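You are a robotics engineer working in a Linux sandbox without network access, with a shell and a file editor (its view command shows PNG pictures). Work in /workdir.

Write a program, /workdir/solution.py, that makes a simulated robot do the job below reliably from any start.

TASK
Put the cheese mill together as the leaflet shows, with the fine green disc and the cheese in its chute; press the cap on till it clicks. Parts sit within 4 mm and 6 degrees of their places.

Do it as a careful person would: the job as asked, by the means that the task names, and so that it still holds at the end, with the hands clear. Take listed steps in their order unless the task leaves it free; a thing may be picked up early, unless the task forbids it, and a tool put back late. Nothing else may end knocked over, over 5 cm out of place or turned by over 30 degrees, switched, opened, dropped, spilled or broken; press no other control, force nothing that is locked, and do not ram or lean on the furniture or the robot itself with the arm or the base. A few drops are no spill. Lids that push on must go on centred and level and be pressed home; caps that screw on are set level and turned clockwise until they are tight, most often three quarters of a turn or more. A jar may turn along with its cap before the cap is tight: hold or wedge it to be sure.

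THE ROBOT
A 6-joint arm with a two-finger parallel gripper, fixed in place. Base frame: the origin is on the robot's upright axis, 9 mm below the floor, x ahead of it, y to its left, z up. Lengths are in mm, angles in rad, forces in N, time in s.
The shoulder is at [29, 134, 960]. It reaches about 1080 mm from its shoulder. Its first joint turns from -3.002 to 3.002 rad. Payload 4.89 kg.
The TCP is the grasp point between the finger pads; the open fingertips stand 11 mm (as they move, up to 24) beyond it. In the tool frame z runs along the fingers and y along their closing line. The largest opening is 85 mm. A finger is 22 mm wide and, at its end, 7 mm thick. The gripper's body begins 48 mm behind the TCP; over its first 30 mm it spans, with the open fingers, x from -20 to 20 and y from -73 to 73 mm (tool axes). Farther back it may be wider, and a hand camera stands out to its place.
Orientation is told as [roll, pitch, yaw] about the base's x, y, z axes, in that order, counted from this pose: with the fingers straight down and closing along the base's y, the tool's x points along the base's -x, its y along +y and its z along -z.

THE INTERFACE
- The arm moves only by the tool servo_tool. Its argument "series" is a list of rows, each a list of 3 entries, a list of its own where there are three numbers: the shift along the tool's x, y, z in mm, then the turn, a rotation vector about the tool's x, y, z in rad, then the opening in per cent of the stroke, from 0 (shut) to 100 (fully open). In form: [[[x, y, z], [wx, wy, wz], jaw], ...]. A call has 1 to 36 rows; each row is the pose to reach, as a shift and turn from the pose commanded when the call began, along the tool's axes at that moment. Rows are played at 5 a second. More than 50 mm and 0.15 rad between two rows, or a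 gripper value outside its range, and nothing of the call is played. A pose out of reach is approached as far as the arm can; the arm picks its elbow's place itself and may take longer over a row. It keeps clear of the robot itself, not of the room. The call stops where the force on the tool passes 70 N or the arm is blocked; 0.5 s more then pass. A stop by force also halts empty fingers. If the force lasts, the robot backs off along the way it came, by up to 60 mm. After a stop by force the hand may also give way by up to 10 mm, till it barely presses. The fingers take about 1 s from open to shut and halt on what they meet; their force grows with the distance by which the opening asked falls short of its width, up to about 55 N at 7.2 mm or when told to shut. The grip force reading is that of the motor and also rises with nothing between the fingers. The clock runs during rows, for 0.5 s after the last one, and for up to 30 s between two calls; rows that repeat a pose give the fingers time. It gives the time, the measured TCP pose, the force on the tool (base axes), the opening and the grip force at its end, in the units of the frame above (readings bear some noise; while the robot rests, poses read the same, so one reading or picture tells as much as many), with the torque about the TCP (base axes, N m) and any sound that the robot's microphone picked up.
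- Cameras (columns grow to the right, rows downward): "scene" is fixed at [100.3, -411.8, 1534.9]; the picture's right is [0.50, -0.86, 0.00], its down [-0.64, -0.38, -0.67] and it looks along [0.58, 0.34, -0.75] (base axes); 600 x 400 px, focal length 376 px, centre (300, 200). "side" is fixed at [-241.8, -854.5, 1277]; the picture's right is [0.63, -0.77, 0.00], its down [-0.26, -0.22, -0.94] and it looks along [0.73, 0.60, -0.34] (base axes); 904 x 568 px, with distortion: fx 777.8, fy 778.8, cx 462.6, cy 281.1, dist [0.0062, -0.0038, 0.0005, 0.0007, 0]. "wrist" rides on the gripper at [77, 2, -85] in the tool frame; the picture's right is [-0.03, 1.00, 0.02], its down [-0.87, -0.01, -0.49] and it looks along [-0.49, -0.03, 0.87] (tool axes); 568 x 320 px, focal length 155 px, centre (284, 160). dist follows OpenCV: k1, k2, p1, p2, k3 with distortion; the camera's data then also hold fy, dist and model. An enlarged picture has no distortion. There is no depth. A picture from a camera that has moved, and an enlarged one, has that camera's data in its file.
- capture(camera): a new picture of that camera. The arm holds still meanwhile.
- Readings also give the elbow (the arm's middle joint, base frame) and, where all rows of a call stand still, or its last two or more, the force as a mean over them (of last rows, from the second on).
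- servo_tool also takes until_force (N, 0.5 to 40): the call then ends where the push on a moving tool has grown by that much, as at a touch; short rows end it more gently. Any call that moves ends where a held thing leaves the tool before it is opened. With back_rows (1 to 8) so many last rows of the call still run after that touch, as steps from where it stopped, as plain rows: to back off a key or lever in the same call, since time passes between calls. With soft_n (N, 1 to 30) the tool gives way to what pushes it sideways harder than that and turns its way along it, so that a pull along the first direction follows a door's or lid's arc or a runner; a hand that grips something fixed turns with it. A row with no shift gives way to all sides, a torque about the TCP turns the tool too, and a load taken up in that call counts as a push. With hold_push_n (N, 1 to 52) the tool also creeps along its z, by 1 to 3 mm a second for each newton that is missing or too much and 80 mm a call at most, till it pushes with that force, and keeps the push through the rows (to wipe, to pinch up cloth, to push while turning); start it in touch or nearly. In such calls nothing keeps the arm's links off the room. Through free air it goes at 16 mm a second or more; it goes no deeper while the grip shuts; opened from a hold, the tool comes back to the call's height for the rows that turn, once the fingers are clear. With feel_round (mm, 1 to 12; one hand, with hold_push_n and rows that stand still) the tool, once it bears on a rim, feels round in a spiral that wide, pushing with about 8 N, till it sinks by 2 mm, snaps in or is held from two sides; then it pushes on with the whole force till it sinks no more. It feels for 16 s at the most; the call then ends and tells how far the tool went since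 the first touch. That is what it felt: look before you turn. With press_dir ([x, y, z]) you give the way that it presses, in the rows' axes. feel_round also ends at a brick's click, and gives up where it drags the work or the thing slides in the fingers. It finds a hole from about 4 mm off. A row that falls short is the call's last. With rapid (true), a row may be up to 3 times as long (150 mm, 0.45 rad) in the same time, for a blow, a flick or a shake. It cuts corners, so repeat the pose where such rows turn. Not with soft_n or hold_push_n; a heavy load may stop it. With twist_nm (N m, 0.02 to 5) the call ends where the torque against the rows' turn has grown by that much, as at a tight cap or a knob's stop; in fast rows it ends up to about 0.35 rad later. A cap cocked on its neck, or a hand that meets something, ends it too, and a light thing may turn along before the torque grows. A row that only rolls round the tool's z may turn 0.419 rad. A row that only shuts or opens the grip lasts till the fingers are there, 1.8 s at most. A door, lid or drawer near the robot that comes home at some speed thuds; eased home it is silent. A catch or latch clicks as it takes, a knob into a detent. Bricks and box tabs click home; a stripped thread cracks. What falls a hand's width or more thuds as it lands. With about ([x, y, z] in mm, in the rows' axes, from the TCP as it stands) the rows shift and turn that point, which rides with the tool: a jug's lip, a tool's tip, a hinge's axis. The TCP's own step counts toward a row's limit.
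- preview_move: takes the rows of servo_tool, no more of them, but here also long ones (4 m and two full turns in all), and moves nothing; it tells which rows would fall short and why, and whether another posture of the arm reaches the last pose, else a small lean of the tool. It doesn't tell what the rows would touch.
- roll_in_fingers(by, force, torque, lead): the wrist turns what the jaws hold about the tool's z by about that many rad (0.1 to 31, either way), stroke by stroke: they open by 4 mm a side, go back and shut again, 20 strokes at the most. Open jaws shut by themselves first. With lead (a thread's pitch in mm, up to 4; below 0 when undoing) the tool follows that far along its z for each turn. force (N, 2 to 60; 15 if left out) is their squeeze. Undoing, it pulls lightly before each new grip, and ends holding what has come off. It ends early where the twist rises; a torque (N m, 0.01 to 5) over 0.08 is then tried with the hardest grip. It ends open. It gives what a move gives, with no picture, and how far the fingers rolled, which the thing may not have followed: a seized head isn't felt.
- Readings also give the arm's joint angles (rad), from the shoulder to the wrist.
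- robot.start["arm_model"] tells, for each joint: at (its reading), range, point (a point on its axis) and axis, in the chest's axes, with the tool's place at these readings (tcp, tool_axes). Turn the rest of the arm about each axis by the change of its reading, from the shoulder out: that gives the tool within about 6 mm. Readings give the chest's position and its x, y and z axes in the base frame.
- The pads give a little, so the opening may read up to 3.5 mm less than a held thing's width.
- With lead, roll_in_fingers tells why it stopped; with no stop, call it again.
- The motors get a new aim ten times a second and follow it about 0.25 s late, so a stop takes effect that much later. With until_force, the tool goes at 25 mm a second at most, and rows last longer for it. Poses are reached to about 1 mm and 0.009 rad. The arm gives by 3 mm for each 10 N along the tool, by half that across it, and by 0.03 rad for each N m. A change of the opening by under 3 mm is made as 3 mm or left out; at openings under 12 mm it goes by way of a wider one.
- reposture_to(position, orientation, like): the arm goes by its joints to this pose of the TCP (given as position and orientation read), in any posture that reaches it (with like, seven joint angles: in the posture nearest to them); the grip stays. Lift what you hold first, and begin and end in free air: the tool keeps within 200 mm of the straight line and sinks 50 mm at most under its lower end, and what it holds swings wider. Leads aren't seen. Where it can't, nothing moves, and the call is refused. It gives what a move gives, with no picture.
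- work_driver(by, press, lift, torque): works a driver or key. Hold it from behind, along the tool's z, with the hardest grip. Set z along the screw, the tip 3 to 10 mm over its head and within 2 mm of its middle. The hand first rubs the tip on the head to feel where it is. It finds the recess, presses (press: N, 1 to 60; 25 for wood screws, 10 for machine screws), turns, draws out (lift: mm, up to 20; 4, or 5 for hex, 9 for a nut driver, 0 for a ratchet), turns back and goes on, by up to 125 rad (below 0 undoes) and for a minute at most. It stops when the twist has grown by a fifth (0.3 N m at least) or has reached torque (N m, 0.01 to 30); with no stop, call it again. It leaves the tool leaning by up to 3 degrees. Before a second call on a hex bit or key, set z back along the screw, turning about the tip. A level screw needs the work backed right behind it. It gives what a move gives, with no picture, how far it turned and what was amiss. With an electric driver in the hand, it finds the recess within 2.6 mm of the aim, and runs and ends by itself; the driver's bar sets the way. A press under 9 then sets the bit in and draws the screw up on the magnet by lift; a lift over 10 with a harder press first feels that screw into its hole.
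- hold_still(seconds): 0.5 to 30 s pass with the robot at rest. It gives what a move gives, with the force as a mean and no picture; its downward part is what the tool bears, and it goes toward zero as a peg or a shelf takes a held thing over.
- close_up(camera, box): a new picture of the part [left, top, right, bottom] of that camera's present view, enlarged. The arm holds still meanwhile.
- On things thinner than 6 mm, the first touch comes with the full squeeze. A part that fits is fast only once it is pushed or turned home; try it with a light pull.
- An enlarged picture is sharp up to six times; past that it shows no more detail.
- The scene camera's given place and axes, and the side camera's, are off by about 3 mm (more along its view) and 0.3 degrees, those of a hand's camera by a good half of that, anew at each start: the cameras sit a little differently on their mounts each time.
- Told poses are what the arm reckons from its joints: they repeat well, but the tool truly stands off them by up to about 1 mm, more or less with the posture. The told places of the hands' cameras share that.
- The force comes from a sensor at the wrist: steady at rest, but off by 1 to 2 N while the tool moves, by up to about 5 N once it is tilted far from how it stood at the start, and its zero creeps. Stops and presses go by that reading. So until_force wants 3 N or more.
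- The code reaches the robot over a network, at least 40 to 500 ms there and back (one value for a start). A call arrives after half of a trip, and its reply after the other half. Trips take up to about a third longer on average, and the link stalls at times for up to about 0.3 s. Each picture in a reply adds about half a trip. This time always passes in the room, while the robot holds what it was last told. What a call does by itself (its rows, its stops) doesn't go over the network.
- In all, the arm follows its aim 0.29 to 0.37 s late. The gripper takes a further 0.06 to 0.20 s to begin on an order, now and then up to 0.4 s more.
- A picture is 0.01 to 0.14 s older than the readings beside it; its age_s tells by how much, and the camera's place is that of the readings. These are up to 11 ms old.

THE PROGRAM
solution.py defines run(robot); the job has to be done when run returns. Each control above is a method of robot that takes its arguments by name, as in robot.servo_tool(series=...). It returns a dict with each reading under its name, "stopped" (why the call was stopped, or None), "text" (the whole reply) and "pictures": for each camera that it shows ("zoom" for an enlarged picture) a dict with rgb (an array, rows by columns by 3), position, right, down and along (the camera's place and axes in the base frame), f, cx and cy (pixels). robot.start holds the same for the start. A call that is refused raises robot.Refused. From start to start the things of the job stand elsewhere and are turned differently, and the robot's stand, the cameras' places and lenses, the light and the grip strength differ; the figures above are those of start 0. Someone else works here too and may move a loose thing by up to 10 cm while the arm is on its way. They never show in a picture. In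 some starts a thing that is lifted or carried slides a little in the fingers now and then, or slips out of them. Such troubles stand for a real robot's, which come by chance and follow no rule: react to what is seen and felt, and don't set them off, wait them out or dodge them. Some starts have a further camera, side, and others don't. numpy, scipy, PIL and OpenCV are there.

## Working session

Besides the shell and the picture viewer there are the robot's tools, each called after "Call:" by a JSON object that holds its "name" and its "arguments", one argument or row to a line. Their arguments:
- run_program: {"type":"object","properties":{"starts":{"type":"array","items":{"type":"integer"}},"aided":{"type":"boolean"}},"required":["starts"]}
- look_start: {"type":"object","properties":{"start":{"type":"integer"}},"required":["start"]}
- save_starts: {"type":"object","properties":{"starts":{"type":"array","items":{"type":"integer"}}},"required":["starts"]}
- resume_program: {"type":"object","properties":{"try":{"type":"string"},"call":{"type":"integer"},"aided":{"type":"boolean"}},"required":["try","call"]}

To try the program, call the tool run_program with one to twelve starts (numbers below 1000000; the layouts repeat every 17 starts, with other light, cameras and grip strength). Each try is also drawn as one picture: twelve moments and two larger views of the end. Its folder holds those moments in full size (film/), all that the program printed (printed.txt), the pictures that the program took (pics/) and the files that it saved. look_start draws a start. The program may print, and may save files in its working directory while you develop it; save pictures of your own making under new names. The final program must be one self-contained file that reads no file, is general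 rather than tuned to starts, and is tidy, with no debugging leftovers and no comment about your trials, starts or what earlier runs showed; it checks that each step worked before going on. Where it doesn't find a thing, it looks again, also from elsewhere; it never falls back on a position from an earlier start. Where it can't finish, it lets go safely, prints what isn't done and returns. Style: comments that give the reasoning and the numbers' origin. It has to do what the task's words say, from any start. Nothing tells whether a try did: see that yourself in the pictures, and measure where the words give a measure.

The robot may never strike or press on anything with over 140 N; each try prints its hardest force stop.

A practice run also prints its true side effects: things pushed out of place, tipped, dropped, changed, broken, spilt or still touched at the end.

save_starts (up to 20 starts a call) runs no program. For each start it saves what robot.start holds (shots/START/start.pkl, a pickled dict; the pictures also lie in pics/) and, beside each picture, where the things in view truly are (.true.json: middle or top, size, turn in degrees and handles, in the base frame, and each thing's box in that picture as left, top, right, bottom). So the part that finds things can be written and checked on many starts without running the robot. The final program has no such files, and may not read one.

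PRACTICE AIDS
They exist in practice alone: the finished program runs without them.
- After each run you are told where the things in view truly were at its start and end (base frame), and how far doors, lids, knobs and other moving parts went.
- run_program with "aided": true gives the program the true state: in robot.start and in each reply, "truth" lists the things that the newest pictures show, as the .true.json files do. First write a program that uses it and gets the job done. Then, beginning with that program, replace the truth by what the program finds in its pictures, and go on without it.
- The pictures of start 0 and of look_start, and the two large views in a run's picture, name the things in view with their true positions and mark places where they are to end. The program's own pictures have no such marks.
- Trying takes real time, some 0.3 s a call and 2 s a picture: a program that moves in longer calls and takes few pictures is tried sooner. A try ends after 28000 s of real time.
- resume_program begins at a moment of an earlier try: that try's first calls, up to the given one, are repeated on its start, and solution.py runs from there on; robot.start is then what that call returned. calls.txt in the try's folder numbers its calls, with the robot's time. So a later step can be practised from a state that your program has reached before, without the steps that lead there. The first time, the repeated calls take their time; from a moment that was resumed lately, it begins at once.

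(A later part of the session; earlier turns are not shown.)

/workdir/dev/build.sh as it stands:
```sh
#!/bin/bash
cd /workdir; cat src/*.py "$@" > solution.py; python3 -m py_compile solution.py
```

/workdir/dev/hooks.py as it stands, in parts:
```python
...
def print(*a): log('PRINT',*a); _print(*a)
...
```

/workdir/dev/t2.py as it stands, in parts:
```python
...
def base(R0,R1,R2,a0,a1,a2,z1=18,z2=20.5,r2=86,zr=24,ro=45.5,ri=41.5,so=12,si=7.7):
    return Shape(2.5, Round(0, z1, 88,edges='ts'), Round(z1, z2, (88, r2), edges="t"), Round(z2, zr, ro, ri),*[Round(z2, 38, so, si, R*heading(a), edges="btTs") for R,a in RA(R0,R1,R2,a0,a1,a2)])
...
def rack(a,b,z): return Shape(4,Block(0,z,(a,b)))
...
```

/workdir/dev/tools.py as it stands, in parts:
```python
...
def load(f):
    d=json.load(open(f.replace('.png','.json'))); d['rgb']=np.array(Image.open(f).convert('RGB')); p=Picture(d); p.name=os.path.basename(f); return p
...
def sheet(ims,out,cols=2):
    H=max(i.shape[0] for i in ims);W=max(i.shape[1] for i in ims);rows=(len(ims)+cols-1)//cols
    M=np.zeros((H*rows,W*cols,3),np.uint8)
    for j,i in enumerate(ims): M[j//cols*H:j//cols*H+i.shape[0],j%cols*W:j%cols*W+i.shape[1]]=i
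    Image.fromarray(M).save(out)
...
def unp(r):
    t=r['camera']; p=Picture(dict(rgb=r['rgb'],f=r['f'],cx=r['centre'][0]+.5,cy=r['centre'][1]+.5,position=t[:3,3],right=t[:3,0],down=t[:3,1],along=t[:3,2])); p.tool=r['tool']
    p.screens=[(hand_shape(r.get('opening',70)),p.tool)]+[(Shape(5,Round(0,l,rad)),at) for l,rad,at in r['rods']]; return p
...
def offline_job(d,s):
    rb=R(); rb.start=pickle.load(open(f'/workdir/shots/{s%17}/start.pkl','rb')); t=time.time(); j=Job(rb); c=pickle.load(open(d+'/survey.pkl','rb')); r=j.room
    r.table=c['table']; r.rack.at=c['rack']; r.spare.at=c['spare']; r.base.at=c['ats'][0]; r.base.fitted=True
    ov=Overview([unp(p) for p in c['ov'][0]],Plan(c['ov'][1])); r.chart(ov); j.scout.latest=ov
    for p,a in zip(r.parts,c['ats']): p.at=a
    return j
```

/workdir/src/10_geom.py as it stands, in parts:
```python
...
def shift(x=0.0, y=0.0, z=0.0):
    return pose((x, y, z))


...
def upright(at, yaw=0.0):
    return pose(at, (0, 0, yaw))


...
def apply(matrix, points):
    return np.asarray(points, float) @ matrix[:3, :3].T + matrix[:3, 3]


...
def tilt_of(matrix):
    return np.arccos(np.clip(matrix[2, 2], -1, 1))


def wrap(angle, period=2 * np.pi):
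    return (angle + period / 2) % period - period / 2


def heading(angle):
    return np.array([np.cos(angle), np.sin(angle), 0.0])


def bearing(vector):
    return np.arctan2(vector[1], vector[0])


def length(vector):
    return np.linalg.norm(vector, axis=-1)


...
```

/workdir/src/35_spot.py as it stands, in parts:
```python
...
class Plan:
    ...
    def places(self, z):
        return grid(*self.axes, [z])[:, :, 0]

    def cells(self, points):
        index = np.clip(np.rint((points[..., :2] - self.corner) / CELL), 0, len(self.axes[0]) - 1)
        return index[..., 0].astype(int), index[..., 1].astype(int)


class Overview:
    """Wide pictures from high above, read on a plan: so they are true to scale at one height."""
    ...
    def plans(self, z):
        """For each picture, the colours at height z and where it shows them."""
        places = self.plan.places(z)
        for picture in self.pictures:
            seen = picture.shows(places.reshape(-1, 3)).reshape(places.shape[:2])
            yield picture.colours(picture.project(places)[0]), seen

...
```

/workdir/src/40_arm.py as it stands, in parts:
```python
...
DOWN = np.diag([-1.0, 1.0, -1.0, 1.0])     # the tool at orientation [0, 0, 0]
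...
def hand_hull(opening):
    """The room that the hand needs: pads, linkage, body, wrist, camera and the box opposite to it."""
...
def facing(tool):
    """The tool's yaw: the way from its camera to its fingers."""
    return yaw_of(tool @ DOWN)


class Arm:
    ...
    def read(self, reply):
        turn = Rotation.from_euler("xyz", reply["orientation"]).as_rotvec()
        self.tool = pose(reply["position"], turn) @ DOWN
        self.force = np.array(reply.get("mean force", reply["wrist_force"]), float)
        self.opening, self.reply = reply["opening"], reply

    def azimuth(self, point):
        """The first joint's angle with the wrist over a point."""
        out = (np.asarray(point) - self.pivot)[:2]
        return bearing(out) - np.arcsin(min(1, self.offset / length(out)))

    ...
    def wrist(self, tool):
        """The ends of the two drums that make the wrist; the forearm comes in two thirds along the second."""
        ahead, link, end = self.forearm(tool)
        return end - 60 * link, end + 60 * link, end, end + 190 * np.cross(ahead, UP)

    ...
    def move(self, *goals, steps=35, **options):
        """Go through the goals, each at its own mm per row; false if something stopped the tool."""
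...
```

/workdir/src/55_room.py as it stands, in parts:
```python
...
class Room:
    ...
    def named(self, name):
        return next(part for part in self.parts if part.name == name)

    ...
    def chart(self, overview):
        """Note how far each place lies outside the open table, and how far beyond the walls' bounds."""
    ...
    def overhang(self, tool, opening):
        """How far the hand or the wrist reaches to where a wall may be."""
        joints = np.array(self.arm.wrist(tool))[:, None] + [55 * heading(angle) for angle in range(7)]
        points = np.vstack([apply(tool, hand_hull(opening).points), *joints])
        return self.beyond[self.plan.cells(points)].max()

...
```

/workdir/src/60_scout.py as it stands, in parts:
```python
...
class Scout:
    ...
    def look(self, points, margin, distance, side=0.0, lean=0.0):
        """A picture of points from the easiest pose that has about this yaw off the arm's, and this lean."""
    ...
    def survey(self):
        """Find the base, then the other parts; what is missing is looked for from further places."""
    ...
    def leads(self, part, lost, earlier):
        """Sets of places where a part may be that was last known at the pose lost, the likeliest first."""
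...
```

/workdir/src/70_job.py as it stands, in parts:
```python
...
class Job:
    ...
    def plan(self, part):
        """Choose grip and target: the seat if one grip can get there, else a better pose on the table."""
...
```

```bash
cd /workdir; for s in 10 12; do echo "=== $s"; grep -c FIND runs/013_start$s/log.txt; grep -E "FIND|FOUND|PRINT|DROP|stop" runs/013_start$s/log.txt | cut -c1-200 | head -70; done
```

```text
=== 10
7
 221 #97 stop sink [ 0.3 -0. 16.9] [ 0.3 -0.3 -75.1] [0.1 0. 0.3] 14.0 row 9: the force on the tool changed by as m
 240 #98 stop insert 8 [ 1.1 1.4 -0.8] [ -0.4 0.1 -74.7] [-0.1 0.3 7.5] 14.0
 279 #117 FIND leg
 556 #198 FOUND leg mid [725.6 163.9 801.6] tilt 0 yaw -30 TRUTH [([726.0, 164.0, 802.0], 0, 127.0)]
 616 #221 stop sink [-0.3 0.4 -0.5] [ 0.1 0.1 105.1] [-0.8 0.7 5.3] 14.0 row 28: the force on the tool changed by as
 708 #263 stop sink [-0.2 0.4 -0.6] [ 0.1 -0. 105. ] [ 0.2 -0.1 1.1] 14.0 row 28: the force on the tool changed by as
 773 #294 DROP cup 11 12 mid [ 585.5 -118.8 915.4] tilt 0 yaw 153
 776 #295 stop set_jaw [ -0.2 -0.6 132.7] [ 0. 0.2 -74.7] [-0.1 0.3 -0.1] 20.0 heard: thud
 784 #298 PRINT Trying again: the cup is not in the fingers.
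 805 #310 FIND cup
 853 #326 FOUND cup mid [ 575.4 -135.2 786.8] tilt 6 yaw -122 TRUTH [([575.0, -135.0, 786.0], 6, -104.0)]
 889 #341 stop sink [-0.2 0.6 0.8] [ 0.2 0.2 -74.6] [-0.8 -0.1 0.4] 4.5 row 10: the force on the tool changed by as
1045 #409 stop sink [ 0.2 0.1 -0.8] [ 0.2 0.2 105. ] [-0.5 0.4 0.7] 10.0 row 25: the force on the tool changed by as
1195 #477 DROP lid 7 14 mid [685.6 -87.1 979.7] tilt 0 yaw -139
1197 #478 stop set_jaw [-92.6 39.3 95.8] [-0.3 -0.2 -6.6] [-0.4 0.5 -0.3] 44.8 heard: thud
1205 #481 PRINT Trying again: the lid is not in the fingers.
1226 #493 FIND pusher
1788 #664 FOUND pusher mid [ 722.4 -181.6 755.9] tilt 0 yaw 48 TRUTH [([707.0, -203.0, 756.0], 0, 121.0)]
1788 #664 FIND lid
1848 #680 FOUND lid mid [ 836.7 -158.9 746.6] tilt 162 yaw -139 TRUTH [([837.0, -159.0, 746.0], 162, -140.0)]
1901 #694 stop set_down [278.9 119.9 -78.2] [-58. -30. -54.8] [ 1.2 2.3 -1. ] 20.8 row 17: the force on the tool changed by as
1905 #696 PRINT Trying again: the lid was put down to be taken anew.
1928 #708 FIND lid
1982 #724 FOUND lid mid [ 478.1 -407.8 756.9] tilt 0 yaw 161 TRUTH [([478.0, -408.0, 756.0], 0, 161.0)]
2041 #743 stop sink [ 0.1 -0.4 -0.7] [ 0.2 0. -0.1] [-0.5 1. 4.7] 32.0 row 15: the force on the tool changed by as
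2112 #777 DROP cheese 14 21 mid [ 578.9 -200.9 918.8] tilt 1 yaw 149
2114 #778 stop set_jaw [64.6 81.8 46.3] [ -0.5 -1.3 -79. ] [-0.1 0.1 0.1] 34.5 heard: thud
2122 #781 PRINT Trying again: the cheese is not in the fingers.
2144 #793 FIND cheese
2323 #846 FOUND cheese mid [ 600.4 -380.9 750.9] tilt 5 yaw 23 TRUTH [([600.0, -381.0, 750.0], 93, 59.0)]
2416 #888 PRINT Trying again: the pusher is not where it was.
2441 #901 FIND pusher
3036 #1080 FOUND pusher None TRUTH [([707.0, -203.0, 756.0], 0, 121.0)]
3036 #1080 PRINT Not finished: the pusher was not found again. Not fitted: pusher, crank, cap.
=== 12
6
 213 #99 stop sink [ 0.5 -0. 1. ] [ 0.3 0.1 89.8] [0.8 0.3 0.3] 13.7 row 26: the force on the tool changed by as
 248 #117 FIND leg
 469 #188 FOUND leg mid [ 759.1 -173.3 808.9] tilt 0 yaw -56 TRUTH [([759.0, -174.0, 809.0], 0, 21.0)]
 513 #204 stop sink [-0.2 0.3 -0.4] [ 0.1 0.3 90. ] [-0.6 0.5 5. ] 13.7 row 28: the force on the tool changed by as
 551 #224 FIND leg
 775 #294 FOUND leg mid [ 759.1 -173.3 808.9] tilt 0 yaw -56 TRUTH [([759.0, -174.0, 809.0], 0, 21.0)]
 775 #294 FIND spindle
1005 #364 FOUND spindle mid [ 786.3 -213.5 805.3] tilt 0 yaw -56 TRUTH [([786.0, -214.0, 805.0], 0, 95.0)]
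1031 #373 DROP leg 5 25 mid [ 700.9 -210.9 867.8] tilt 0 yaw -33
1041 #377 PRINT Trying again: the leg is not in the fingers.
1062 #389 FIND spindle
1293 #460 FOUND spindle mid [ 786.3 -213.5 805.3] tilt 0 yaw -56 TRUTH [([786.0, -214.0, 805.0], 0, 95.0)]
1293 #460 FIND leg
1341 #476 FOUND leg mid [ 700.7 -209.9 803.6] tilt 0 yaw -160 TRUTH [([701.0, -210.0, 805.0], 0, 19.0)]
1388 #494 stop sink [ 0.5 0.6 -0.7] [ 0.1 -0.3 -104.9] [0.8 0.2 0. ] 14.0 row 28: the force on the tool changed by as
1423 #512 FIND spindle
1428 #513 stop go [ 799.1 -201.2 1034.7] [-10. -1.2 4.4] 71.0 row 19: the force on the tool passed its lim
1432 #516 FOUND spindle mid [ 786.3 -213.5 805.3] tilt 0 yaw -56 TRUTH [([786.0, -214.0, 805.0], 0, 95.0)]
1432 #516 PRINT Not finished: the hand was stopped on its way. Not fitted: cup, housing, spindle, green disc, lid, cheese, pusher, crank, cap.
```

```bash
cd /workdir; cat dev/tools.py; cat dev/ed.py; nproc; free -g; df -h /workdir | tail -1
```

```text
import json,glob,os,sys,time
from PIL import Image
for _f in sorted(glob.glob('/workdir/src/*.py')): exec(compile(open(_f).read(),_f,'exec'))
np.set_printoptions(suppress=True,linewidth=200,precision=3)
def load(f):
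    d=json.load(open(f.replace('.png','.json'))); d['rgb']=np.array(Image.open(f).convert('RGB')); p=Picture(d); p.name=os.path.basename(f); return p
def draw(p,items,k=2,screens=()):
    im=cv2.resize(np.clip(p.rgb,0,255).astype(np.uint8),None,fx=k,fy=k,interpolation=cv2.INTER_CUBIC)
    for sh,at in items:
        _,px,_=p.outline(sh,at,screens)
        for u in (px+.5)*k-.5: cv2.circle(im,(int(round(u[0])),int(round(u[1]))),1,(0,255,0) if sh not in(DISC,HOUSING) else (255,0,255),-1)
    return im
def sheet(ims,out,cols=2):
    H=max(i.shape[0] for i in ims);W=max(i.shape[1] for i in ims);rows=(len(ims)+cols-1)//cols
    M=np.zeros((H*rows,W*cols,3),np.uint8)
    for j,i in enumerate(ims): M[j//cols*H:j//cols*H+i.shape[0],j%cols*W:j%cols*W+i.shape[1]]=i
    Image.fromarray(M).save(out)
def edge_report(shape,obs,screens=(),reach=7,minn=12):
    """obs: list of (picture, pose). For each edge: radial and height correction."""
    acc={}
    for p,at in obs:
        eye=apply(inv(at),p.eye)
        for si,(s,into) in enumerate(zip(shape.solids,shape.into)):
            names=s.edge_names
            for nm in names:
                s.edge_names=nm
                for e in s.edges(apply(into,eye),0.7):
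                    F=at@s.frame
                    P=apply(F,e[:,:3]); T=e[:,3:6]@F[:3,:3].T; O=(e[:,6:]*[1,1,0])@F[:3,:3].T*(-1 if nm in 'BT' else 1)
                    ok=p.shows(P,[(shape,at),*screens])&(shape.distance(apply(s.frame,e[:,:3]+.3*e[:,6:]))>0)
                    if ok.sum()<2: continue
                    P,T,O=P[ok],T[ok],O[ok]; u=p.project(P)[0]; al=p.project(P+.1*T)[0]-u; n=al[:,::-1]*(1,-1); n/=length(n)[:,None]
                    J=np.c_[((p.project(P+.1*O)[0]-u)*n).sum(1),((p.project(P+.1*at[:3,2])[0]-u)*n).sum(1)]*10
                    c,pl=p.edges_across(u,n,reach)
                    key=(type(s).__name__,s.z,tuple(float(x) for x in (s.radius if isinstance(s,Round) else s.half)),float(np.max(s.bore)),nm)
                    acc.setdefault(key,[]).append((J,c,pl))
            s.edge_names=names
    for key,v in acc.items():
        J,c,pl=(np.vstack(x) for x in zip(*v)); d=np.zeros(2)
        if len(J)<minn: continue
        for w in [4,4,3,3,2,2,1.5,1.5,1,1,1]:
            L=c*np.exp(-.5*((pl-(J@d)[:,None])/w)**2); b=L.argmax(1); i=np.arange(len(J)); W=J.T*L[i,b]
            N=W@J+np.eye(2)*.5; d=np.linalg.solve(N,W@pl[i,b])
        print('  ',*key,'n',len(J),'dr %.2f dz %.2f'%tuple(d),'+-%.2f'%np.sqrt(np.linalg.inv(N)[1,1]),'q %.2f'%L[i,b].mean())
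def param_fit(make,par,groups,mount_slack=None,widths=(6,5,4,3,3,2,2,1.5,1.2,1,1,.8,.8),psig=1.5):
    """groups: list of [pictures, pose, slack, screens]; the mount is refined for those with 568 px pictures."""
    names=list(par); th=np.array([par[k] for k in names],float)+np.random.rand(len(names))*.02; n=len(th); N=n+6+6*len(groups)
    sig=np.r_[[psig]*n,mount_slack or [0]*6,np.concatenate([g[2] for g in groups])]; K=np.diag(1/np.maximum(sig,1e-6)**2); tot=np.zeros(N); M=np.eye(4)
    for w in widths:
        sh=make(**dict(zip(names,th))); sh.step*=.5
        ds=[make(**dict(zip(names,th+1e-6*np.eye(n)[i]))) for i in range(n)]
        for d in ds: d.step*=.5
        R,C,PL=[],[],[]
        for gi,(ps,at,_,scr) in enumerate(groups):
            for p in ps:
                eye=apply(inv(at),p.eye); P0,T=sh.edges(eye); dP=np.array([(d.edges(eye)[0]-P0)*1e6@at[:3,:3].T for d in ds])
                P=apply(at,P0); T=T@at[:3,:3].T; u,dep=p.project(P); al=(p.project(P+.1*T)[0]-u)*10
                ok=p.shows(P,[(sh,at),*scr])&(length(al)*dep>.2*p.f); P,u,al,dep,dP=P[ok],u[ok],al[ok],dep[ok],dP[:,ok]
                if len(P)<3: continue
                nn=al[:,::-1]*(1,-1); nn/=length(nn)[:,None]
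                pu=np.c_[nn*p.f,-(nn*(u-p.centre)).sum(1)]@p.camera[:3,:3].T/dep[:,None]
                r=np.zeros((len(P),N)); r[:,:n]=(dP*pu).sum(2).T
                if p.size[0]==568: r[:,n:n+6]=-twist_rows(P,pu,p.camera)
                r[:,n+6+6*gi:n+12+6*gi]=twist_rows(P,pu,shift(*at[:3,3]))
                c,pl=p.edges_across(u,nn,int(3*w+1)); R.append(r);C.append(c);PL.append(pl)
        R,C,PL=map(np.vstack,(R,C,PL)); d=np.zeros(N); i=np.arange(len(R))
        for _ in range(8):
            L=C*np.exp(-.5*((PL-(R@d)[:,None])/w)**2); b=L.argmax(1); W=R.T*L[i,b]/(1.5*w)**2; H=W@R+K; d=np.linalg.solve(H,W@PL[i,b]-K@tot)
        tot+=d; th+=d[:n]; m=pose(d[n:n+3],d[n+3:n+6]); M=M@m; done=set()
        for gi,g in enumerate(groups):
            e=d[n+6+6*gi:n+12+6*gi]; F=shift(*g[1][:3,3]); g[1]=F@pose(e[:3],e[3:])@inv(F)@g[1]
            for p in g[0]:
                if p.size[0]==568 and id(p) not in done: p.camera=p.camera@m; done.add(id(p))
    sd=np.sqrt(np.diag(np.linalg.inv(H)))
    print(' '.join('%s=%.2f(%.2f)'%x for x in zip(names,th,sd)),'q %.2f'%L[i,b].mean())
    print('    ',*[str(g[1][:3,3])+' %.1f'%np.degrees(yaw_of(g[1])) for g in groups],M[:3,3] if mount_slack else '',turn_of(M) if mount_slack else '')
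    return make(**dict(zip(names,th))),M
import pickle
def unpack(r):
    t=r['told']; p=Picture(dict(rgb=r['rgb'],f=r['f'],cx=r['centre'][0]+.5,cy=r['centre'][1]+.5,position=t[:3,3],right=t[:3,0],down=t[:3,1],along=t[:3,2])); p.tag=r['tag']; p.opening=r['opening']; p.read_tool=r['tool']; return p
def recs(d):
    R=pickle.load(open(d+'/rec.pkl','rb')); ps=[unpack(r) for r in R['rec']]
    for p in ps: p.tool=p.told@inv(R['bracket']); p.screens=[(hand_shape(p.opening),p.tool)]
    return ps,R
def unp(r):
    t=r['camera']; p=Picture(dict(rgb=r['rgb'],f=r['f'],cx=r['centre'][0]+.5,cy=r['centre'][1]+.5,position=t[:3,3],right=t[:3,0],down=t[:3,1],along=t[:3,2])); p.tool=r['tool']
    p.screens=[(hand_shape(r.get('opening',70)),p.tool)]+[(Shape(5,Round(0,l,rad)),at) for l,rad,at in r['rods']]; return p
def room_of(c):
    r=Room(None); r.table=c['table']; r.rack.at=c['rack']; r.spare.at=c['spare']
    for i,(p,a) in enumerate(zip(r.parts,c['ats'])): p.at=a; p.fitted=c['fitted'][i] if 'fitted' in c else i==0
    return r
def case(f):
    c=pickle.load(open(f,'rb')); r=room_of(c); part=r.parts[c['index']]; c['found']=part.at; part.at=None
    T=np.array(c['truth'][0]['centre']) if c['truth'] else None
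    return c,r,part,T
def nearest_hunt(c,T): return min(c['hunts'],key=lambda h: max(length(h[0]-T).min(),10))
class R: pass
def offline_job(d,s):
    rb=R(); rb.start=pickle.load(open(f'/workdir/shots/{s%17}/start.pkl','rb')); t=time.time(); j=Job(rb); c=pickle.load(open(d+'/survey.pkl','rb')); r=j.room
    r.table=c['table']; r.rack.at=c['rack']; r.spare.at=c['spare']; r.base.at=c['ats'][0]; r.base.fitted=True
    ov=Overview([unp(p) for p in c['ov'][0]],Plan(c['ov'][1])); r.chart(ov); j.scout.latest=ov
    for p,a in zip(r.parts,c['ats']): p.at=a
    return j
def sub(f,*pairs):
    f='/workdir/'+f; s=open(f).read()
    for a,b in zip(pairs[::2],pairs[1::2]):
        assert s.count(a)>=1,(f,a); s=s.replace(a,b)
    open(f,'w').write(s)
def span(f,a,b,new):
    f='/workdir/'+f; s=open(f).read(); i=s.index(a); j=s.index(b,i+1) if b else len(s); open(f,'w').write(s[:i]+new+s[j:])
2
               total        used        free      shared  buff/cache   available
Mem:               3           0           3           0           0           3
Swap:              0           0           0
/dev/vda        252G  4.0G   78G   5% /
```

```bash
cd /workdir; sed -n '/ 248 #117 FIND/,/ 469 #188 FOUND/p' runs/013_start12/log.txt | cut -c1-200; echo; sed -n '/1423 #512/,$p' runs/013_start12/log.txt | cut -c1-250; echo; sed -n '/1226 #493 FIND/,/1788 #664 FOUND/p' runs/013_start10/log.txt | cut -c1-200
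```

```text
 248 #117 FIND leg
 248 #117 changes 709@[ -10. -573. 774.] 126@[ 18. -674. 775.] 33@[ 23. -786. 777.] 64@[ 49. -704. 776.] 51@[ 198. -880. 773.] 71@[ 227. -927. 773.] 65@[ 260. -975. 774.] 545@[ 535. -424. 830.]
 262 #121 hunt [ 739. -112. 799.] 2443 -> 0.89 279 mid [ 759.5 -173.4 807.7] tilt 0 yaw -120 rests False rate 0.66 chg 0.46 2 v027
 284 #128 hunt [ 760. -173. 808.] 343 -> 0.84 651 mid [ 759.3 -173. 808.4] tilt 0 yaw 165 rests False rate 0.71 chg 0.46 3 v028
 306 #135 hunt [ 783. -211. 817.] 90 -> 0.84 516 mid [ 759.1 -173.9 807.4] tilt 1 yaw -56 rests False rate 0.65 chg 0.46 3 v029
 328 #142 hunt [ 759. -174. 807.] 343 -> 0.86 644 mid [ 759.4 -173.3 807.6] tilt 0 yaw 95 rests False rate 0.72 chg 0.46 3 v030
 350 #149 hunt [ 759. -173. 809.] 343 -> 0.86 651 mid [ 759.6 -173.3 808.2] tilt 0 yaw 73 rests False rate 0.66 chg 0.46 3 v031
 373 #156 hunt [ 760. -173. 808.] 343 -> 0.84 651 mid [ 759.5 -173.3 807.8] tilt 0 yaw 73 rests False rate 0.72 chg 0.46 3 v032
 400 #164 hunt [ 535. -424. 830.] 545 -> 0.40 381 mid [ 554.1 -419.4 761.7] tilt 73 yaw 138 rests False rate 0.20 chg 0.07 3 v033
 421 #171 hunt [ 842. -314. 824.] 69 -> 0.00 0 mid [ 759.1 -173.3 808.9] tilt 0 yaw -56 rests False rate 0.00 chg 0.46 3 v034
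 448 #179 hunt [ -10. -573. 774.] 709 -> 0.60 751 mid [ -15.3 -567.7 774.7] tilt 110 yaw -38 rests False rate 0.58 chg 0.19 3 v035
 469 #186 hunt [ -15. -568. 775.] 343 -> 0.52 732 mid [ -19.5 -557.3 775.3] tilt 104 yaw -26 rests False rate 0.63 chg 0.04 3 v036
 469 #188 FOUND leg mid [ 759.1 -173.3 808.9] tilt 0 yaw -56 TRUTH [([759.0, -174.0, 809.0], 0, 21.0)]

1423 #512 FIND spindle
1423 #512 changes 39@[-100. -767. 785.] 622@[ 14. -554. 771.] 199@[ 30. -671. 771.] 120@[ 41. -711. 771.] 46@[ 69. -577. 770.] 327@[ 170. -850. 771.] 32@[ 213. -924. 772.] 156@[ 246. -975. 772.]
1428 #513 stop go [ 799.1 -201.2 1034.7] [-10. -1.2 4.4] 71.0 row 19: the force on the tool passed its lim
1432 #516 FOUND spindle mid [ 786.3 -213.5 805.3] tilt 0 yaw -56 TRUTH [([786.0, -214.0, 805.0], 0, 95.0)]
1432 #516 PRINT Not finished: the hand was stopped on its way. Not fitted: cup, housing, spindle, green disc, lid, cheese, pusher, crank, cap.
1432 #516 END cpu 267

1226 #493 FIND pusher
1226 #493 changes 401@[ 162. -505. 750.] 38@[ 286. -445. 750.] 24@[ 342. -455. 750.] 495@[561. -81. 814.] 317@[ 569. -167. 798.] 37@[ 614. -124. 911.] 34@[623. -82. 805.] 7486@[ 789. -128. 759.]
1246 #500 hunt [ 789. -128. 759.] 7486 -> 0.83 628 mid [ 707.2 -202.1 757.7] tilt 3 yaw -60 rests True rate 0.71 chg 1.00 3 v078
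1273 #508 hunt [ 707. -202. 759.] 343 -> 0.64 666 mid [ 707.1 -202.7 755.4] tilt 0 yaw -59 rests True rate 0.66 chg 1.00 3 v079
1299 #515 hunt [ 569. -167. 798.] 317 -> 0.48 497 mid [ 582.9 -155.1 860.1] tilt 20 yaw -0 rests False rate 0.18 chg 0.05 3 v080
1325 #522 hunt [ 722. -182. 757.] 343 -> 0.63 627 mid [ 706.9 -202.7 755.6] tilt 1 yaw 31 rests True rate 0.66 chg 1.00 3 v081
1350 #529 hunt [ 707. -203. 757.] 343 -> 0.63 667 mid [ 707.1 -202.6 755.6] tilt 0 yaw 31 rests True rate 0.65 chg 1.00 3 v082
1375 #536 hunt [561. -81. 814.] 495 -> 0.59 656 mid [561.6 -97.5 872.9] tilt 155 yaw -143 rests False rate 0.15 chg 0.04 3 v083
1401 #543 hunt [562. -98. 872.] 343 -> 0.47 611 mid [568.1 -90.3 873.7] tilt 172 yaw 43 rests False rate 0.16 chg 0.08 3 v084
1431 #551 hunt [ 162. -505. 750.] 401 -> 0.53 568 mid [ 198.5 -522.7 758. ] tilt 25 yaw 44 rests True rate 0.45 chg 0.45 3 v085
1455 #558 hunt [ 198. -522. 759.] 343 -> 0.44 568 mid [ 181.6 -509. 755.4] tilt 17 yaw -45 rests False rate 0.49 chg 0.39 3 v086
1478 #565 hunt [ 614. -124. 911.] 37 -> 0.57 730 mid [ 614.8 -123.3 871.6] tilt 145 yaw -100 rests False rate 0.17 chg 0.06 3 v087
1504 #572 hunt [ 616. -123. 870.] 343 -> 0.53 556 mid [ 621.1 -121.4 863.1] tilt 143 yaw 141 rests False rate 0.20 chg 0.05 3 v088
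1532 #579 hunt [ 705. -202. 760.] 343 -> 0.63 667 mid [ 707. -202.6 756. ] tilt 0 yaw -59 rests True rate 0.63 chg 1.00 3 v089
1557 #586 hunt [ 707. -203. 757.] 343 -> 0.64 667 mid [ 707.1 -202.6 755.7] tilt 1 yaw -59 rests True rate 0.67 chg 1.00 3 v090
1581 #593 hunt [ 873. -194. 760.] 343 -> 0.00 0 mid [ 722.4 -181.6 755.9] tilt 0 yaw 48 rests True rate -0.00 chg 1.00 3 v091
1633 #613 hunt [ 705. -199. 760.] 343 -> 0.64 665 mid [ 707.1 -202.7 755.6] tilt 0 yaw -149 rests True rate 0.66 chg 1.00 3 v092
1658 #620 hunt [ 707. -203. 757.] 343 -> 0.61 668 mid [ 707.1 -202.6 755.6] tilt 1 yaw -149 rests True rate 0.64 chg 1.00 3 v093
1683 #627 hunt [ 870. -197. 760.] 343 -> 0.37 707 mid [ 865.7 -190.4 761.2] tilt 162 yaw -163 rests True rate 0.40 chg 1.00 3 v094
1735 #647 hunt [ 705. -202. 760.] 343 -> 0.65 667 mid [ 707.1 -202.6 755.8] tilt 0 yaw 31 rests True rate 0.64 chg 1.00 3 v095
1760 #654 hunt [ 707. -203. 757.] 343 -> 0.63 667 mid [ 707. -202.5 755.5] tilt 0 yaw -149 rests True rate 0.66 chg 1.00 3 v096
1788 #662 hunt [ 318. -412. 760.] 343 -> 0.45 657 mid [ 314. -433.4 757.8] tilt 29 yaw 132 rests False rate 0.43 chg 0.24 3 v097
1788 #664 FOUND pusher mid [ 722.4 -181.6 755.9] tilt 0 yaw 48 TRUTH [([707.0, -203.0, 756.0], 0, 121.0)]
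```

View /workdir/runs/013_start12/film.png

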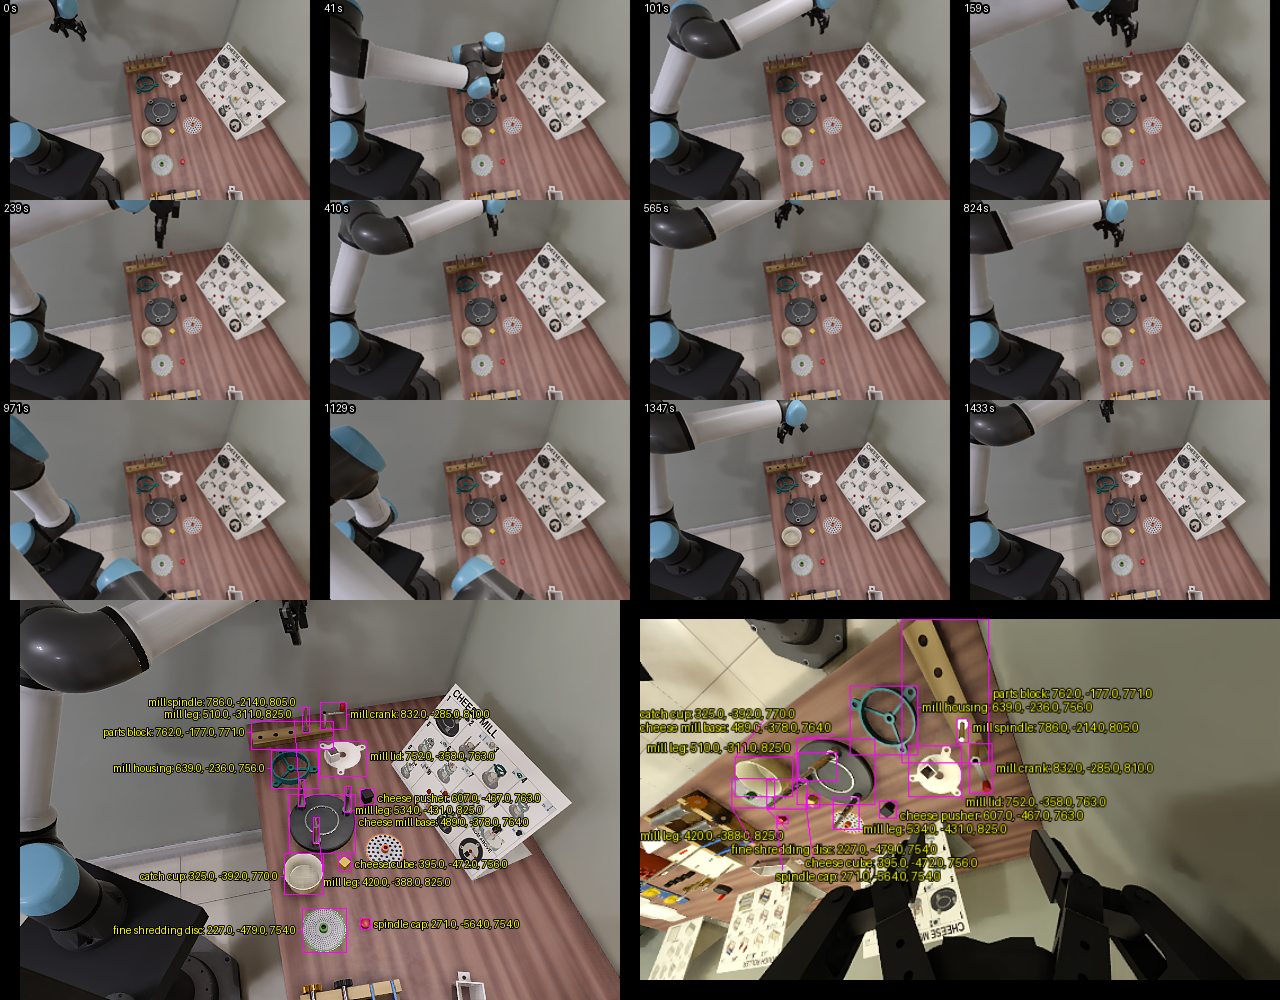

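```bash
cd /workdir; ls runs/013_start12/*.pkl; cat > dev/t_wall.py <<'E'
exec(open('/workdir/dev/tools.py').read())
d='/workdir/runs/013_start12'; j=offline_job(d,12); r=j.room
f=sorted(glob.glob(d+'/case*.pkl'))[-1]; c=pickle.load(open(f,'rb'))
for p,a,ft in zip(r.parts,c['ats'],c['fitted']): p.at=a; p.fitted=ft
e,l,cen=c['ov']; E=Overview([unp(p) for p in e],r.plan); L=Overview([unp(p) for p in l],r.plan)
s=j.scout; s.latest=L; s.centre=r.base.at[:3,3]; j.arm.tool=L.pictures[-1].tool
part=r.named('spindle'); places=next(s.leads(part,part.at,E)); print(places.mean(0))
class Stop(Exception): pass
def go(goal):
    global route
    route=r.route(goal,70); raise Stop
s.go=go
try: s.look(places,30,330,-1.9,.2)
except Stop: pass
print('from',j.arm.tool[:3,3],np.degrees(facing(j.arm.tool)))
im=np.array(Image.open(d+'/chart.png'))[::-1,::-1].copy()
for at in route:
    print(at[:3,3].round(),'yaw %.0f lean %.0f over %.0f'%(np.degrees(facing(at)),np.degrees(tilt_of(at@DOWN)),r.overhang(at,70)))
at=min(route,key=lambda a:length(a[:3,3]-[799,-201,1035]))
im[r.plan.cells(apply(at,hand_hull(70).points))]=(255,0,0)
im[r.plan.cells(np.vstack(np.array(j.arm.wrist(at))[:,None]+[55*heading(a) for a in np.arange(0,7,.1)]))]=(255,255,0)
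Image.fromarray(im[::-1,::-1]).resize((900,900)).save('/workdir/pics/t.png')
E
python3 dev/t_wall.py
```

```text
runs/013_start12/case037.pkl
runs/013_start12/case053.pkl
runs/013_start12/case064.pkl
runs/013_start12/case078.pkl
runs/013_start12/case081.pkl
runs/013_start12/case087.pkl
runs/013_start12/survey.pkl
[ 806.241 -206.447  786.873]
from [ 394.919 -394.635 1215.927] 12.751298870107467
[ 395. -395. 1216.] yaw 13 lean 11 over 0
[ 421. -382. 1204.] yaw 7 lean 10 over 0
[ 447. -370. 1192.] yaw 1 lean 10 over 0
[ 473. -357. 1181.] yaw -5 lean 9 over 0
[ 498. -345. 1169.] yaw -11 lean 9 over 0
[ 524. -333. 1157.] yaw -17 lean 8 over 0
[ 550. -320. 1146.] yaw -23 lean 8 over 0
[ 576. -308. 1134.] yaw -29 lean 8 over 0
[ 602. -296. 1122.] yaw -35 lean 8 over 0
[ 628. -283. 1110.] yaw -41 lean 8 over 0
[ 654. -271. 1099.] yaw -47 lean 8 over 0
[ 680. -258. 1087.] yaw -53 lean 8 over 0
[ 705. -246. 1075.] yaw -59 lean 9 over 0
[ 731. -234. 1064.] yaw -65 lean 9 over 0
[ 757. -221. 1052.] yaw -71 lean 10 over 0
[ 783. -209. 1040.] yaw -77 lean 11 over 0
[ 809. -197. 1028.] yaw -83 lean 11 over 14
[ 809. -197. 1028.] yaw -83 lean 11 over 14
```

View /workdir/pics/t.png

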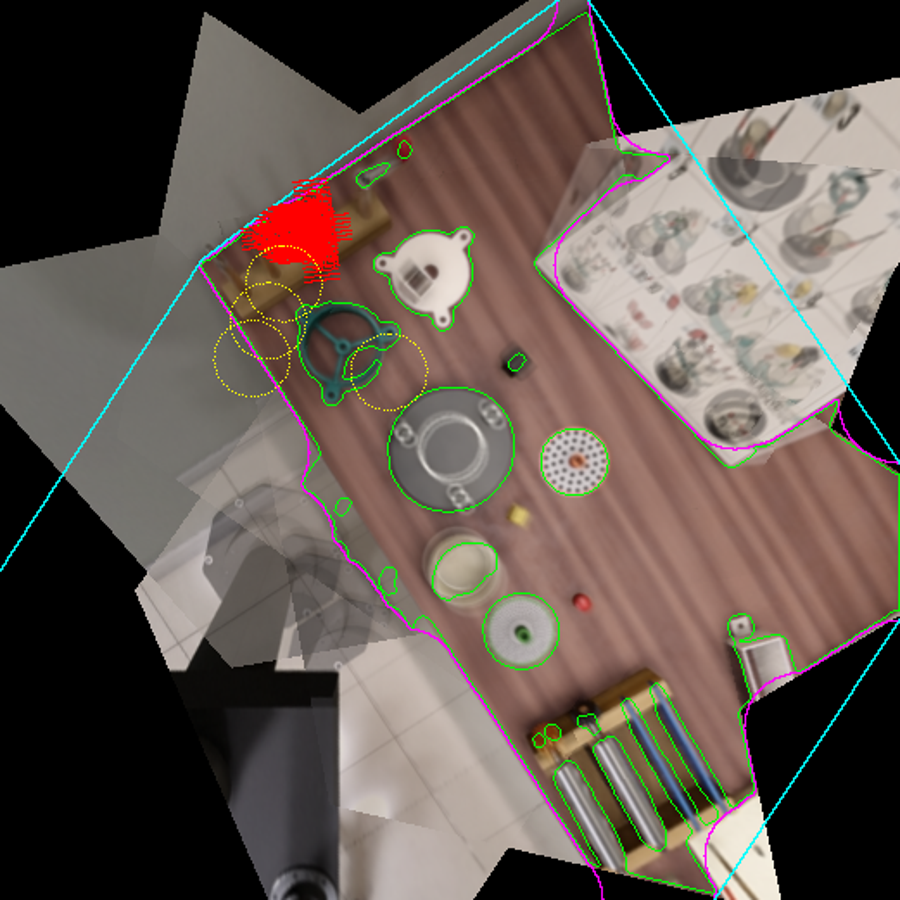

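```bash
cd /workdir; cat > dev/probe.py <<'E'


def run(robot):
    arm=Arm(robot); T={t['name']:t for t in robot.start['truth']}
    c=np.array(T['mill crank']['centre']); b=np.array(T['cheese mill base']['centre']); n=heading(np.radians(T['mill crank']['yaw']+90))
    if n@(c-b)<0: n=-n
    print('rack n',n@c, np.degrees(bearing(n)))
    p=np.array(T['mill spindle']['centre'])-n*50; p[2]=1020
    az=arm.azimuth(p); out=[]
    for jaw,yaws in((70,range(-150,151,30)),(25,(-90,90))):
      for y in yaws:
        yaw=bearing(n)+np.radians(y)
        if abs(wrap(yaw-az))>2.8: continue
        arm.jaw=jaw; t=upright(p,yaw)@DOWN
        arm.move(shift(*-n*60)@t); arm.move(t); arm.move(shift(*n*130)@t,steps=4,until_force=4)
        out.append((jaw,y,round(float(n@(arm.tool[:3,3]-c)),1),(arm.reply['stopped'] or '')[8:30],np.round(arm.force).tolist(),np.round(arm.reply['ft_torque'],2).tolist())); print(*out[-1])
        arm.move(shift(*-n*60)@t)
E
dev/build.sh dev/probe.py
```

```text
(no output)
```

Call:
{"name": "run_program", "arguments": {
  "starts": [12,26],
  "aided": true
}}

```text
start 12: the program ran to its end; ended at 152 s after 53 calls; force stops 0; side effects: none; picture: runs/015_start12/film.png
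truly, at the start (base frame, mm): cheese mill base middle [489.0, -378.0, 764.0], turned -140.0 degrees; mill leg middle [706.0, -93.0, 809.0], turned 56.0 degrees; mill leg middle [733.0, -133.0, 809.0], turned -170.0 degrees; mill leg middle [759.0, -174.0, 809.0], turned 21.0 degrees; catch cup middle [325.0, -392.0, 770.0], turned -158.0 degrees; mill housing middle [639.0, -236.0, 756.0], turned -162.0 degrees; mill spindle middle [786.0, -214.0, 805.0], turned 95.0 degrees; fine shredding disc middle [227.0, -479.0, 754.0], turned -155.0 degrees; mill lid middle [752.0, -358.0, 763.0], turned -133.0 degrees; cheese cube middle [395.0, -472.0, 756.0], turned -23.0 degrees; cheese pusher middle [607.0, -467.0, 763.0], turned -47.0 degrees; mill crank middle [832.0, -285.0, 810.0], turned -57.0 degrees; spindle cap middle [271.0, -564.0, 754.0], turned -53.0 degrees
truly, at the end (base frame, mm): cheese mill base middle [489.0, -378.0, 764.0], turned -140.0 degrees; mill leg middle [706.0, -93.0, 809.0], turned 56.0 degrees; mill leg middle [733.0, -133.0, 809.0], turned -170.0 degrees; mill leg middle [759.0, -174.0, 809.0], turned 21.0 degrees; catch cup middle [325.0, -392.0, 770.0], turned -158.0 degrees; mill housing middle [639.0, -236.0, 756.0], turned -162.0 degrees; mill spindle middle [786.0, -214.0, 805.0], turned 95.0 degrees; fine shredding disc middle [227.0, -479.0, 754.0], turned -155.0 degrees; mill lid middle [752.0, -358.0, 763.0], turned -133.0 degrees; cheese cube middle [395.0, -472.0, 756.0], turned -23.0 degrees; cheese pusher middle [607.0, -467.0, 763.0], turned -47.0 degrees; mill crank middle [832.0, -285.0, 810.0], turned -57.0 degrees; spindle cap middle [271.0, -564.0, 754.0], turned -53.0 degrees; parts block middle [762.0, -177.0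, 771.0], turned -57.0 degrees
rack n 542.5517875513101 33.0
70 -150 2.8 in row 16: the force o [1.0, -0.0, 0.0] [0.03, 0.12, -0.01]
70 -120 27.5 in row 22: the force o [-1.0, -0.0, 1.0] [-0.01, -0.05, 0.0]
70 -90 23.9 in row 21: the force o [-1.0, 0.0, 1.0] [-0.07, -0.06, 0.04]
70 -60 27.4 in row 22: the force o [0.0, 0.0, -1.0] [-0.05, 0.03, 0.0]
70 -30 38.5 in row 25: the force o [-0.0, 0.0, 0.0] [-0.01, -0.01, 0.0]
70 0 39.2 in row 25: the force o [-0.0, 0.0, 0.0] [-0.04, 0.0, -0.01]
70 30 37.8 in row 25: the force o [0.0, 0.0, 0.0] [0.01, 0.05, 0.0]
70 60 26.6 in row 22: the force o [-0.0, 0.0, -1.0] [-0.03, -0.01, 0.0]
70 90 23.4 in row 21: the force o [0.0, -0.0, -0.0] [0.02, 0.03, 0.01]
70 150 2.1 in row 15: the force o [0.0, 0.0, -0.0] [-0.02, 0.02, 0.0]
25 -90 27.1 in row 22: the force o [-0.0, 0.0, 0.0] [-0.01, -0.03, 0.03]
25 90 26.5 in row 22: the force o [-0.0, 0.0, -0.0] [-0.05, -0.04, 0.0]

start 26: the program ran to its end; ended at 120 s after 43 calls; force stops 0; side effects: none; picture: runs/015_start26/film.png
truly, at the start (base frame, mm): cheese mill base middle [581.0, -531.0, 757.0], turned 142.0 degrees; mill leg middle [731.0, -193.0, 802.0], turned 12.0 degrees; mill leg middle [765.0, -227.0, 802.0], turned 34.0 degrees; mill leg middle [800.0, -260.0, 802.0], turned -171.0 degrees; catch cup middle [751.0, -413.0, 762.0], turned -21.0 degrees; mill housing middle [568.0, -324.0, 749.0], turned -62.0 degrees; mill spindle middle [834.0, -294.0, 798.0], turned -88.0 degrees; fine shredding disc middle [235.0, -525.0, 747.0], turned -66.0 degrees; mill lid middle [429.0, -412.0, 756.0], turned -144.0 degrees; cheese cube middle [366.0, -708.0, 749.0], turned 93.0 degrees; cheese pusher middle [265.0, -626.0, 756.0], turned -124.0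 degrees; mill crank middle [895.0, -353.0, 803.0], turned -45.0 degrees; spindle cap middle [333.0, -624.0, 747.0], turned 84.0 degrees; coarse shredding disc middle [455.0, -667.0, 747.0], turned -152.0 degrees
truly, at the end (base frame, mm): cheese mill base middle [581.0, -531.0, 757.0], turned 142.0 degrees; mill leg middle [731.0, -193.0, 802.0], turned 12.0 degrees; mill leg middle [765.0, -227.0, 802.0], turned 34.0 degrees; mill leg middle [800.0, -260.0, 802.0], turned -171.0 degrees; catch cup middle [751.0, -413.0, 762.0], turned -21.0 degrees; mill housing middle [568.0, -324.0, 749.0], turned -62.0 degrees; mill spindle middle [834.0, -294.0, 798.0], turned -88.0 degrees; fine shredding disc middle [235.0, -525.0, 747.0], turned -66.0 degrees; mill lid middle [429.0, -412.0, 756.0], turned -144.0 degrees; cheese cube middle [366.0, -708.0, 749.0], turned 93.0 degrees; cheese pusher middle [265.0, -626.0, 756.0], turned -124.0 degrees; mill crank middle [895.0, -353.0, 803.0], turned -45.0 degrees; spindle cap middle [333.0, -624.0, 747.0], turned 84.0 degrees; parts block middle [803.0, -263.0, 764.0], turned -44.0 degrees; cheese mill leaflet middle [696.0, -764.0, 881.0], turned -152.0 degrees
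rack n 383.2518754031088 45.0
70 -150 0.4 in row 16: the force o [-1.0, -0.0, 0.0] [0.08, -0.06, 0.06]
70 -120 10.8 in row 18: the force o [-2.0, -1.0, 0.0] [0.13, -0.21, 0.02]
70 -90 10.2 in row 18: the force o [0.0, -1.0, 0.0] [0.09, 0.04, -0.01]
70 -60 22.1 in row 21: the force o [-1.0, 0.0, 0.0] [-0.07, -0.08, 0.06]
70 -30 24.7 in row 22: the force o [-1.0, -0.0, -0.0] [0.06, -0.04, 0.02]
70 0 25.2 in row 22: the force o [-1.0, -0.0, 0.0] [0.02, -0.16, 0.02]
70 30 24.6 in row 22: the force o [0.0, -0.0, -1.0] [0.05, 0.02, 0.0]
70 60 10.9 in row 18: the force o [-2.0, -1.0, 0.0] [0.19, -0.2, 0.02]
70 150 -16.8 in row 11: the force o [-1.0, -1.0, -0.0] [0.09, -0.12, 0.03]
25 -90 13.1 in row 19: the force o [-2.0, -2.0, -1.0] [0.14, -0.19, 0.02]
```

```bash
cd /workdir; cat > dev/t_chart.py <<'E'
exec(open('/workdir/dev/tools.py').read())
ims=[]
for s in range(17):
    ds=[d for d in sorted(glob.glob(f'/workdir/runs/*_start{s}')) if os.path.exists(d+'/survey.pkl')]
    try: j=offline_job(ds[-1],s)
    except Exception as e: print(s,'no',e); continue
    r=j.room; n=r.rack.at[:3,1]*np.sign(r.rack.at[:3,1]@(r.rack.at-r.base.at)[:3,3])
    P=r.plan.places(r.table)[r.bare]; d=(P-r.rack.at[:3,3])@n
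    print(s,ds[-1][-12:],'edge %.0f %.0f'%(np.percentile(d,99.8),d.max()),'normal-az %.0f'%np.degrees(wrap(bearing(n)-j.arm.azimuth(r.rack.at[:3,3]))))
    pl=list(j.scout.latest.plans(r.table)); im=sum(c*s[...,None] for c,s in pl)/np.maximum(sum(s*1 for c,s in pl),1)[...,None]
    im[r.bare^ndimage.binary_erosion(r.bare,iterations=2)]=(0,255,0); ims.append(cv2.resize(np.uint8(np.clip(im,0,255))[::-1,::-1],(300,300),interpolation=cv2.INTER_AREA))
sheet(ims,'/workdir/pics/t.png',5)
E
python3 dev/t_chart.py
```

```text
0 s/011_start0 edge 120 137 normal-az 41
1 s/010_start1 edge 87 97 normal-az 60
2 s/012_start2 edge 83 102 normal-az 63
3 s/011_start3 edge 113 120 normal-az 61
4 s/013_start4 edge 115 127 normal-az 45
5 s/012_start5 edge 78 90 normal-az 65
6 s/010_start6 edge 117 125 normal-az 59
7 s/011_start7 edge 94 98 normal-az 53
8 s/012_start8 edge 163 178 normal-az 54
9 s/012_start9 edge 104 122 normal-az 75
10 /013_start10 edge 110 123 normal-az 60
11 /012_start11 edge 95 133 normal-az 44
12 /013_start12 edge 84 93 normal-az 58
13 /013_start13 edge 177 196 normal-az 35
14 /012_start14 edge 160 179 normal-az 78
15 /013_start15 edge 86 115 normal-az 58
16 /013_start16 edge 167 188 normal-az 32
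```

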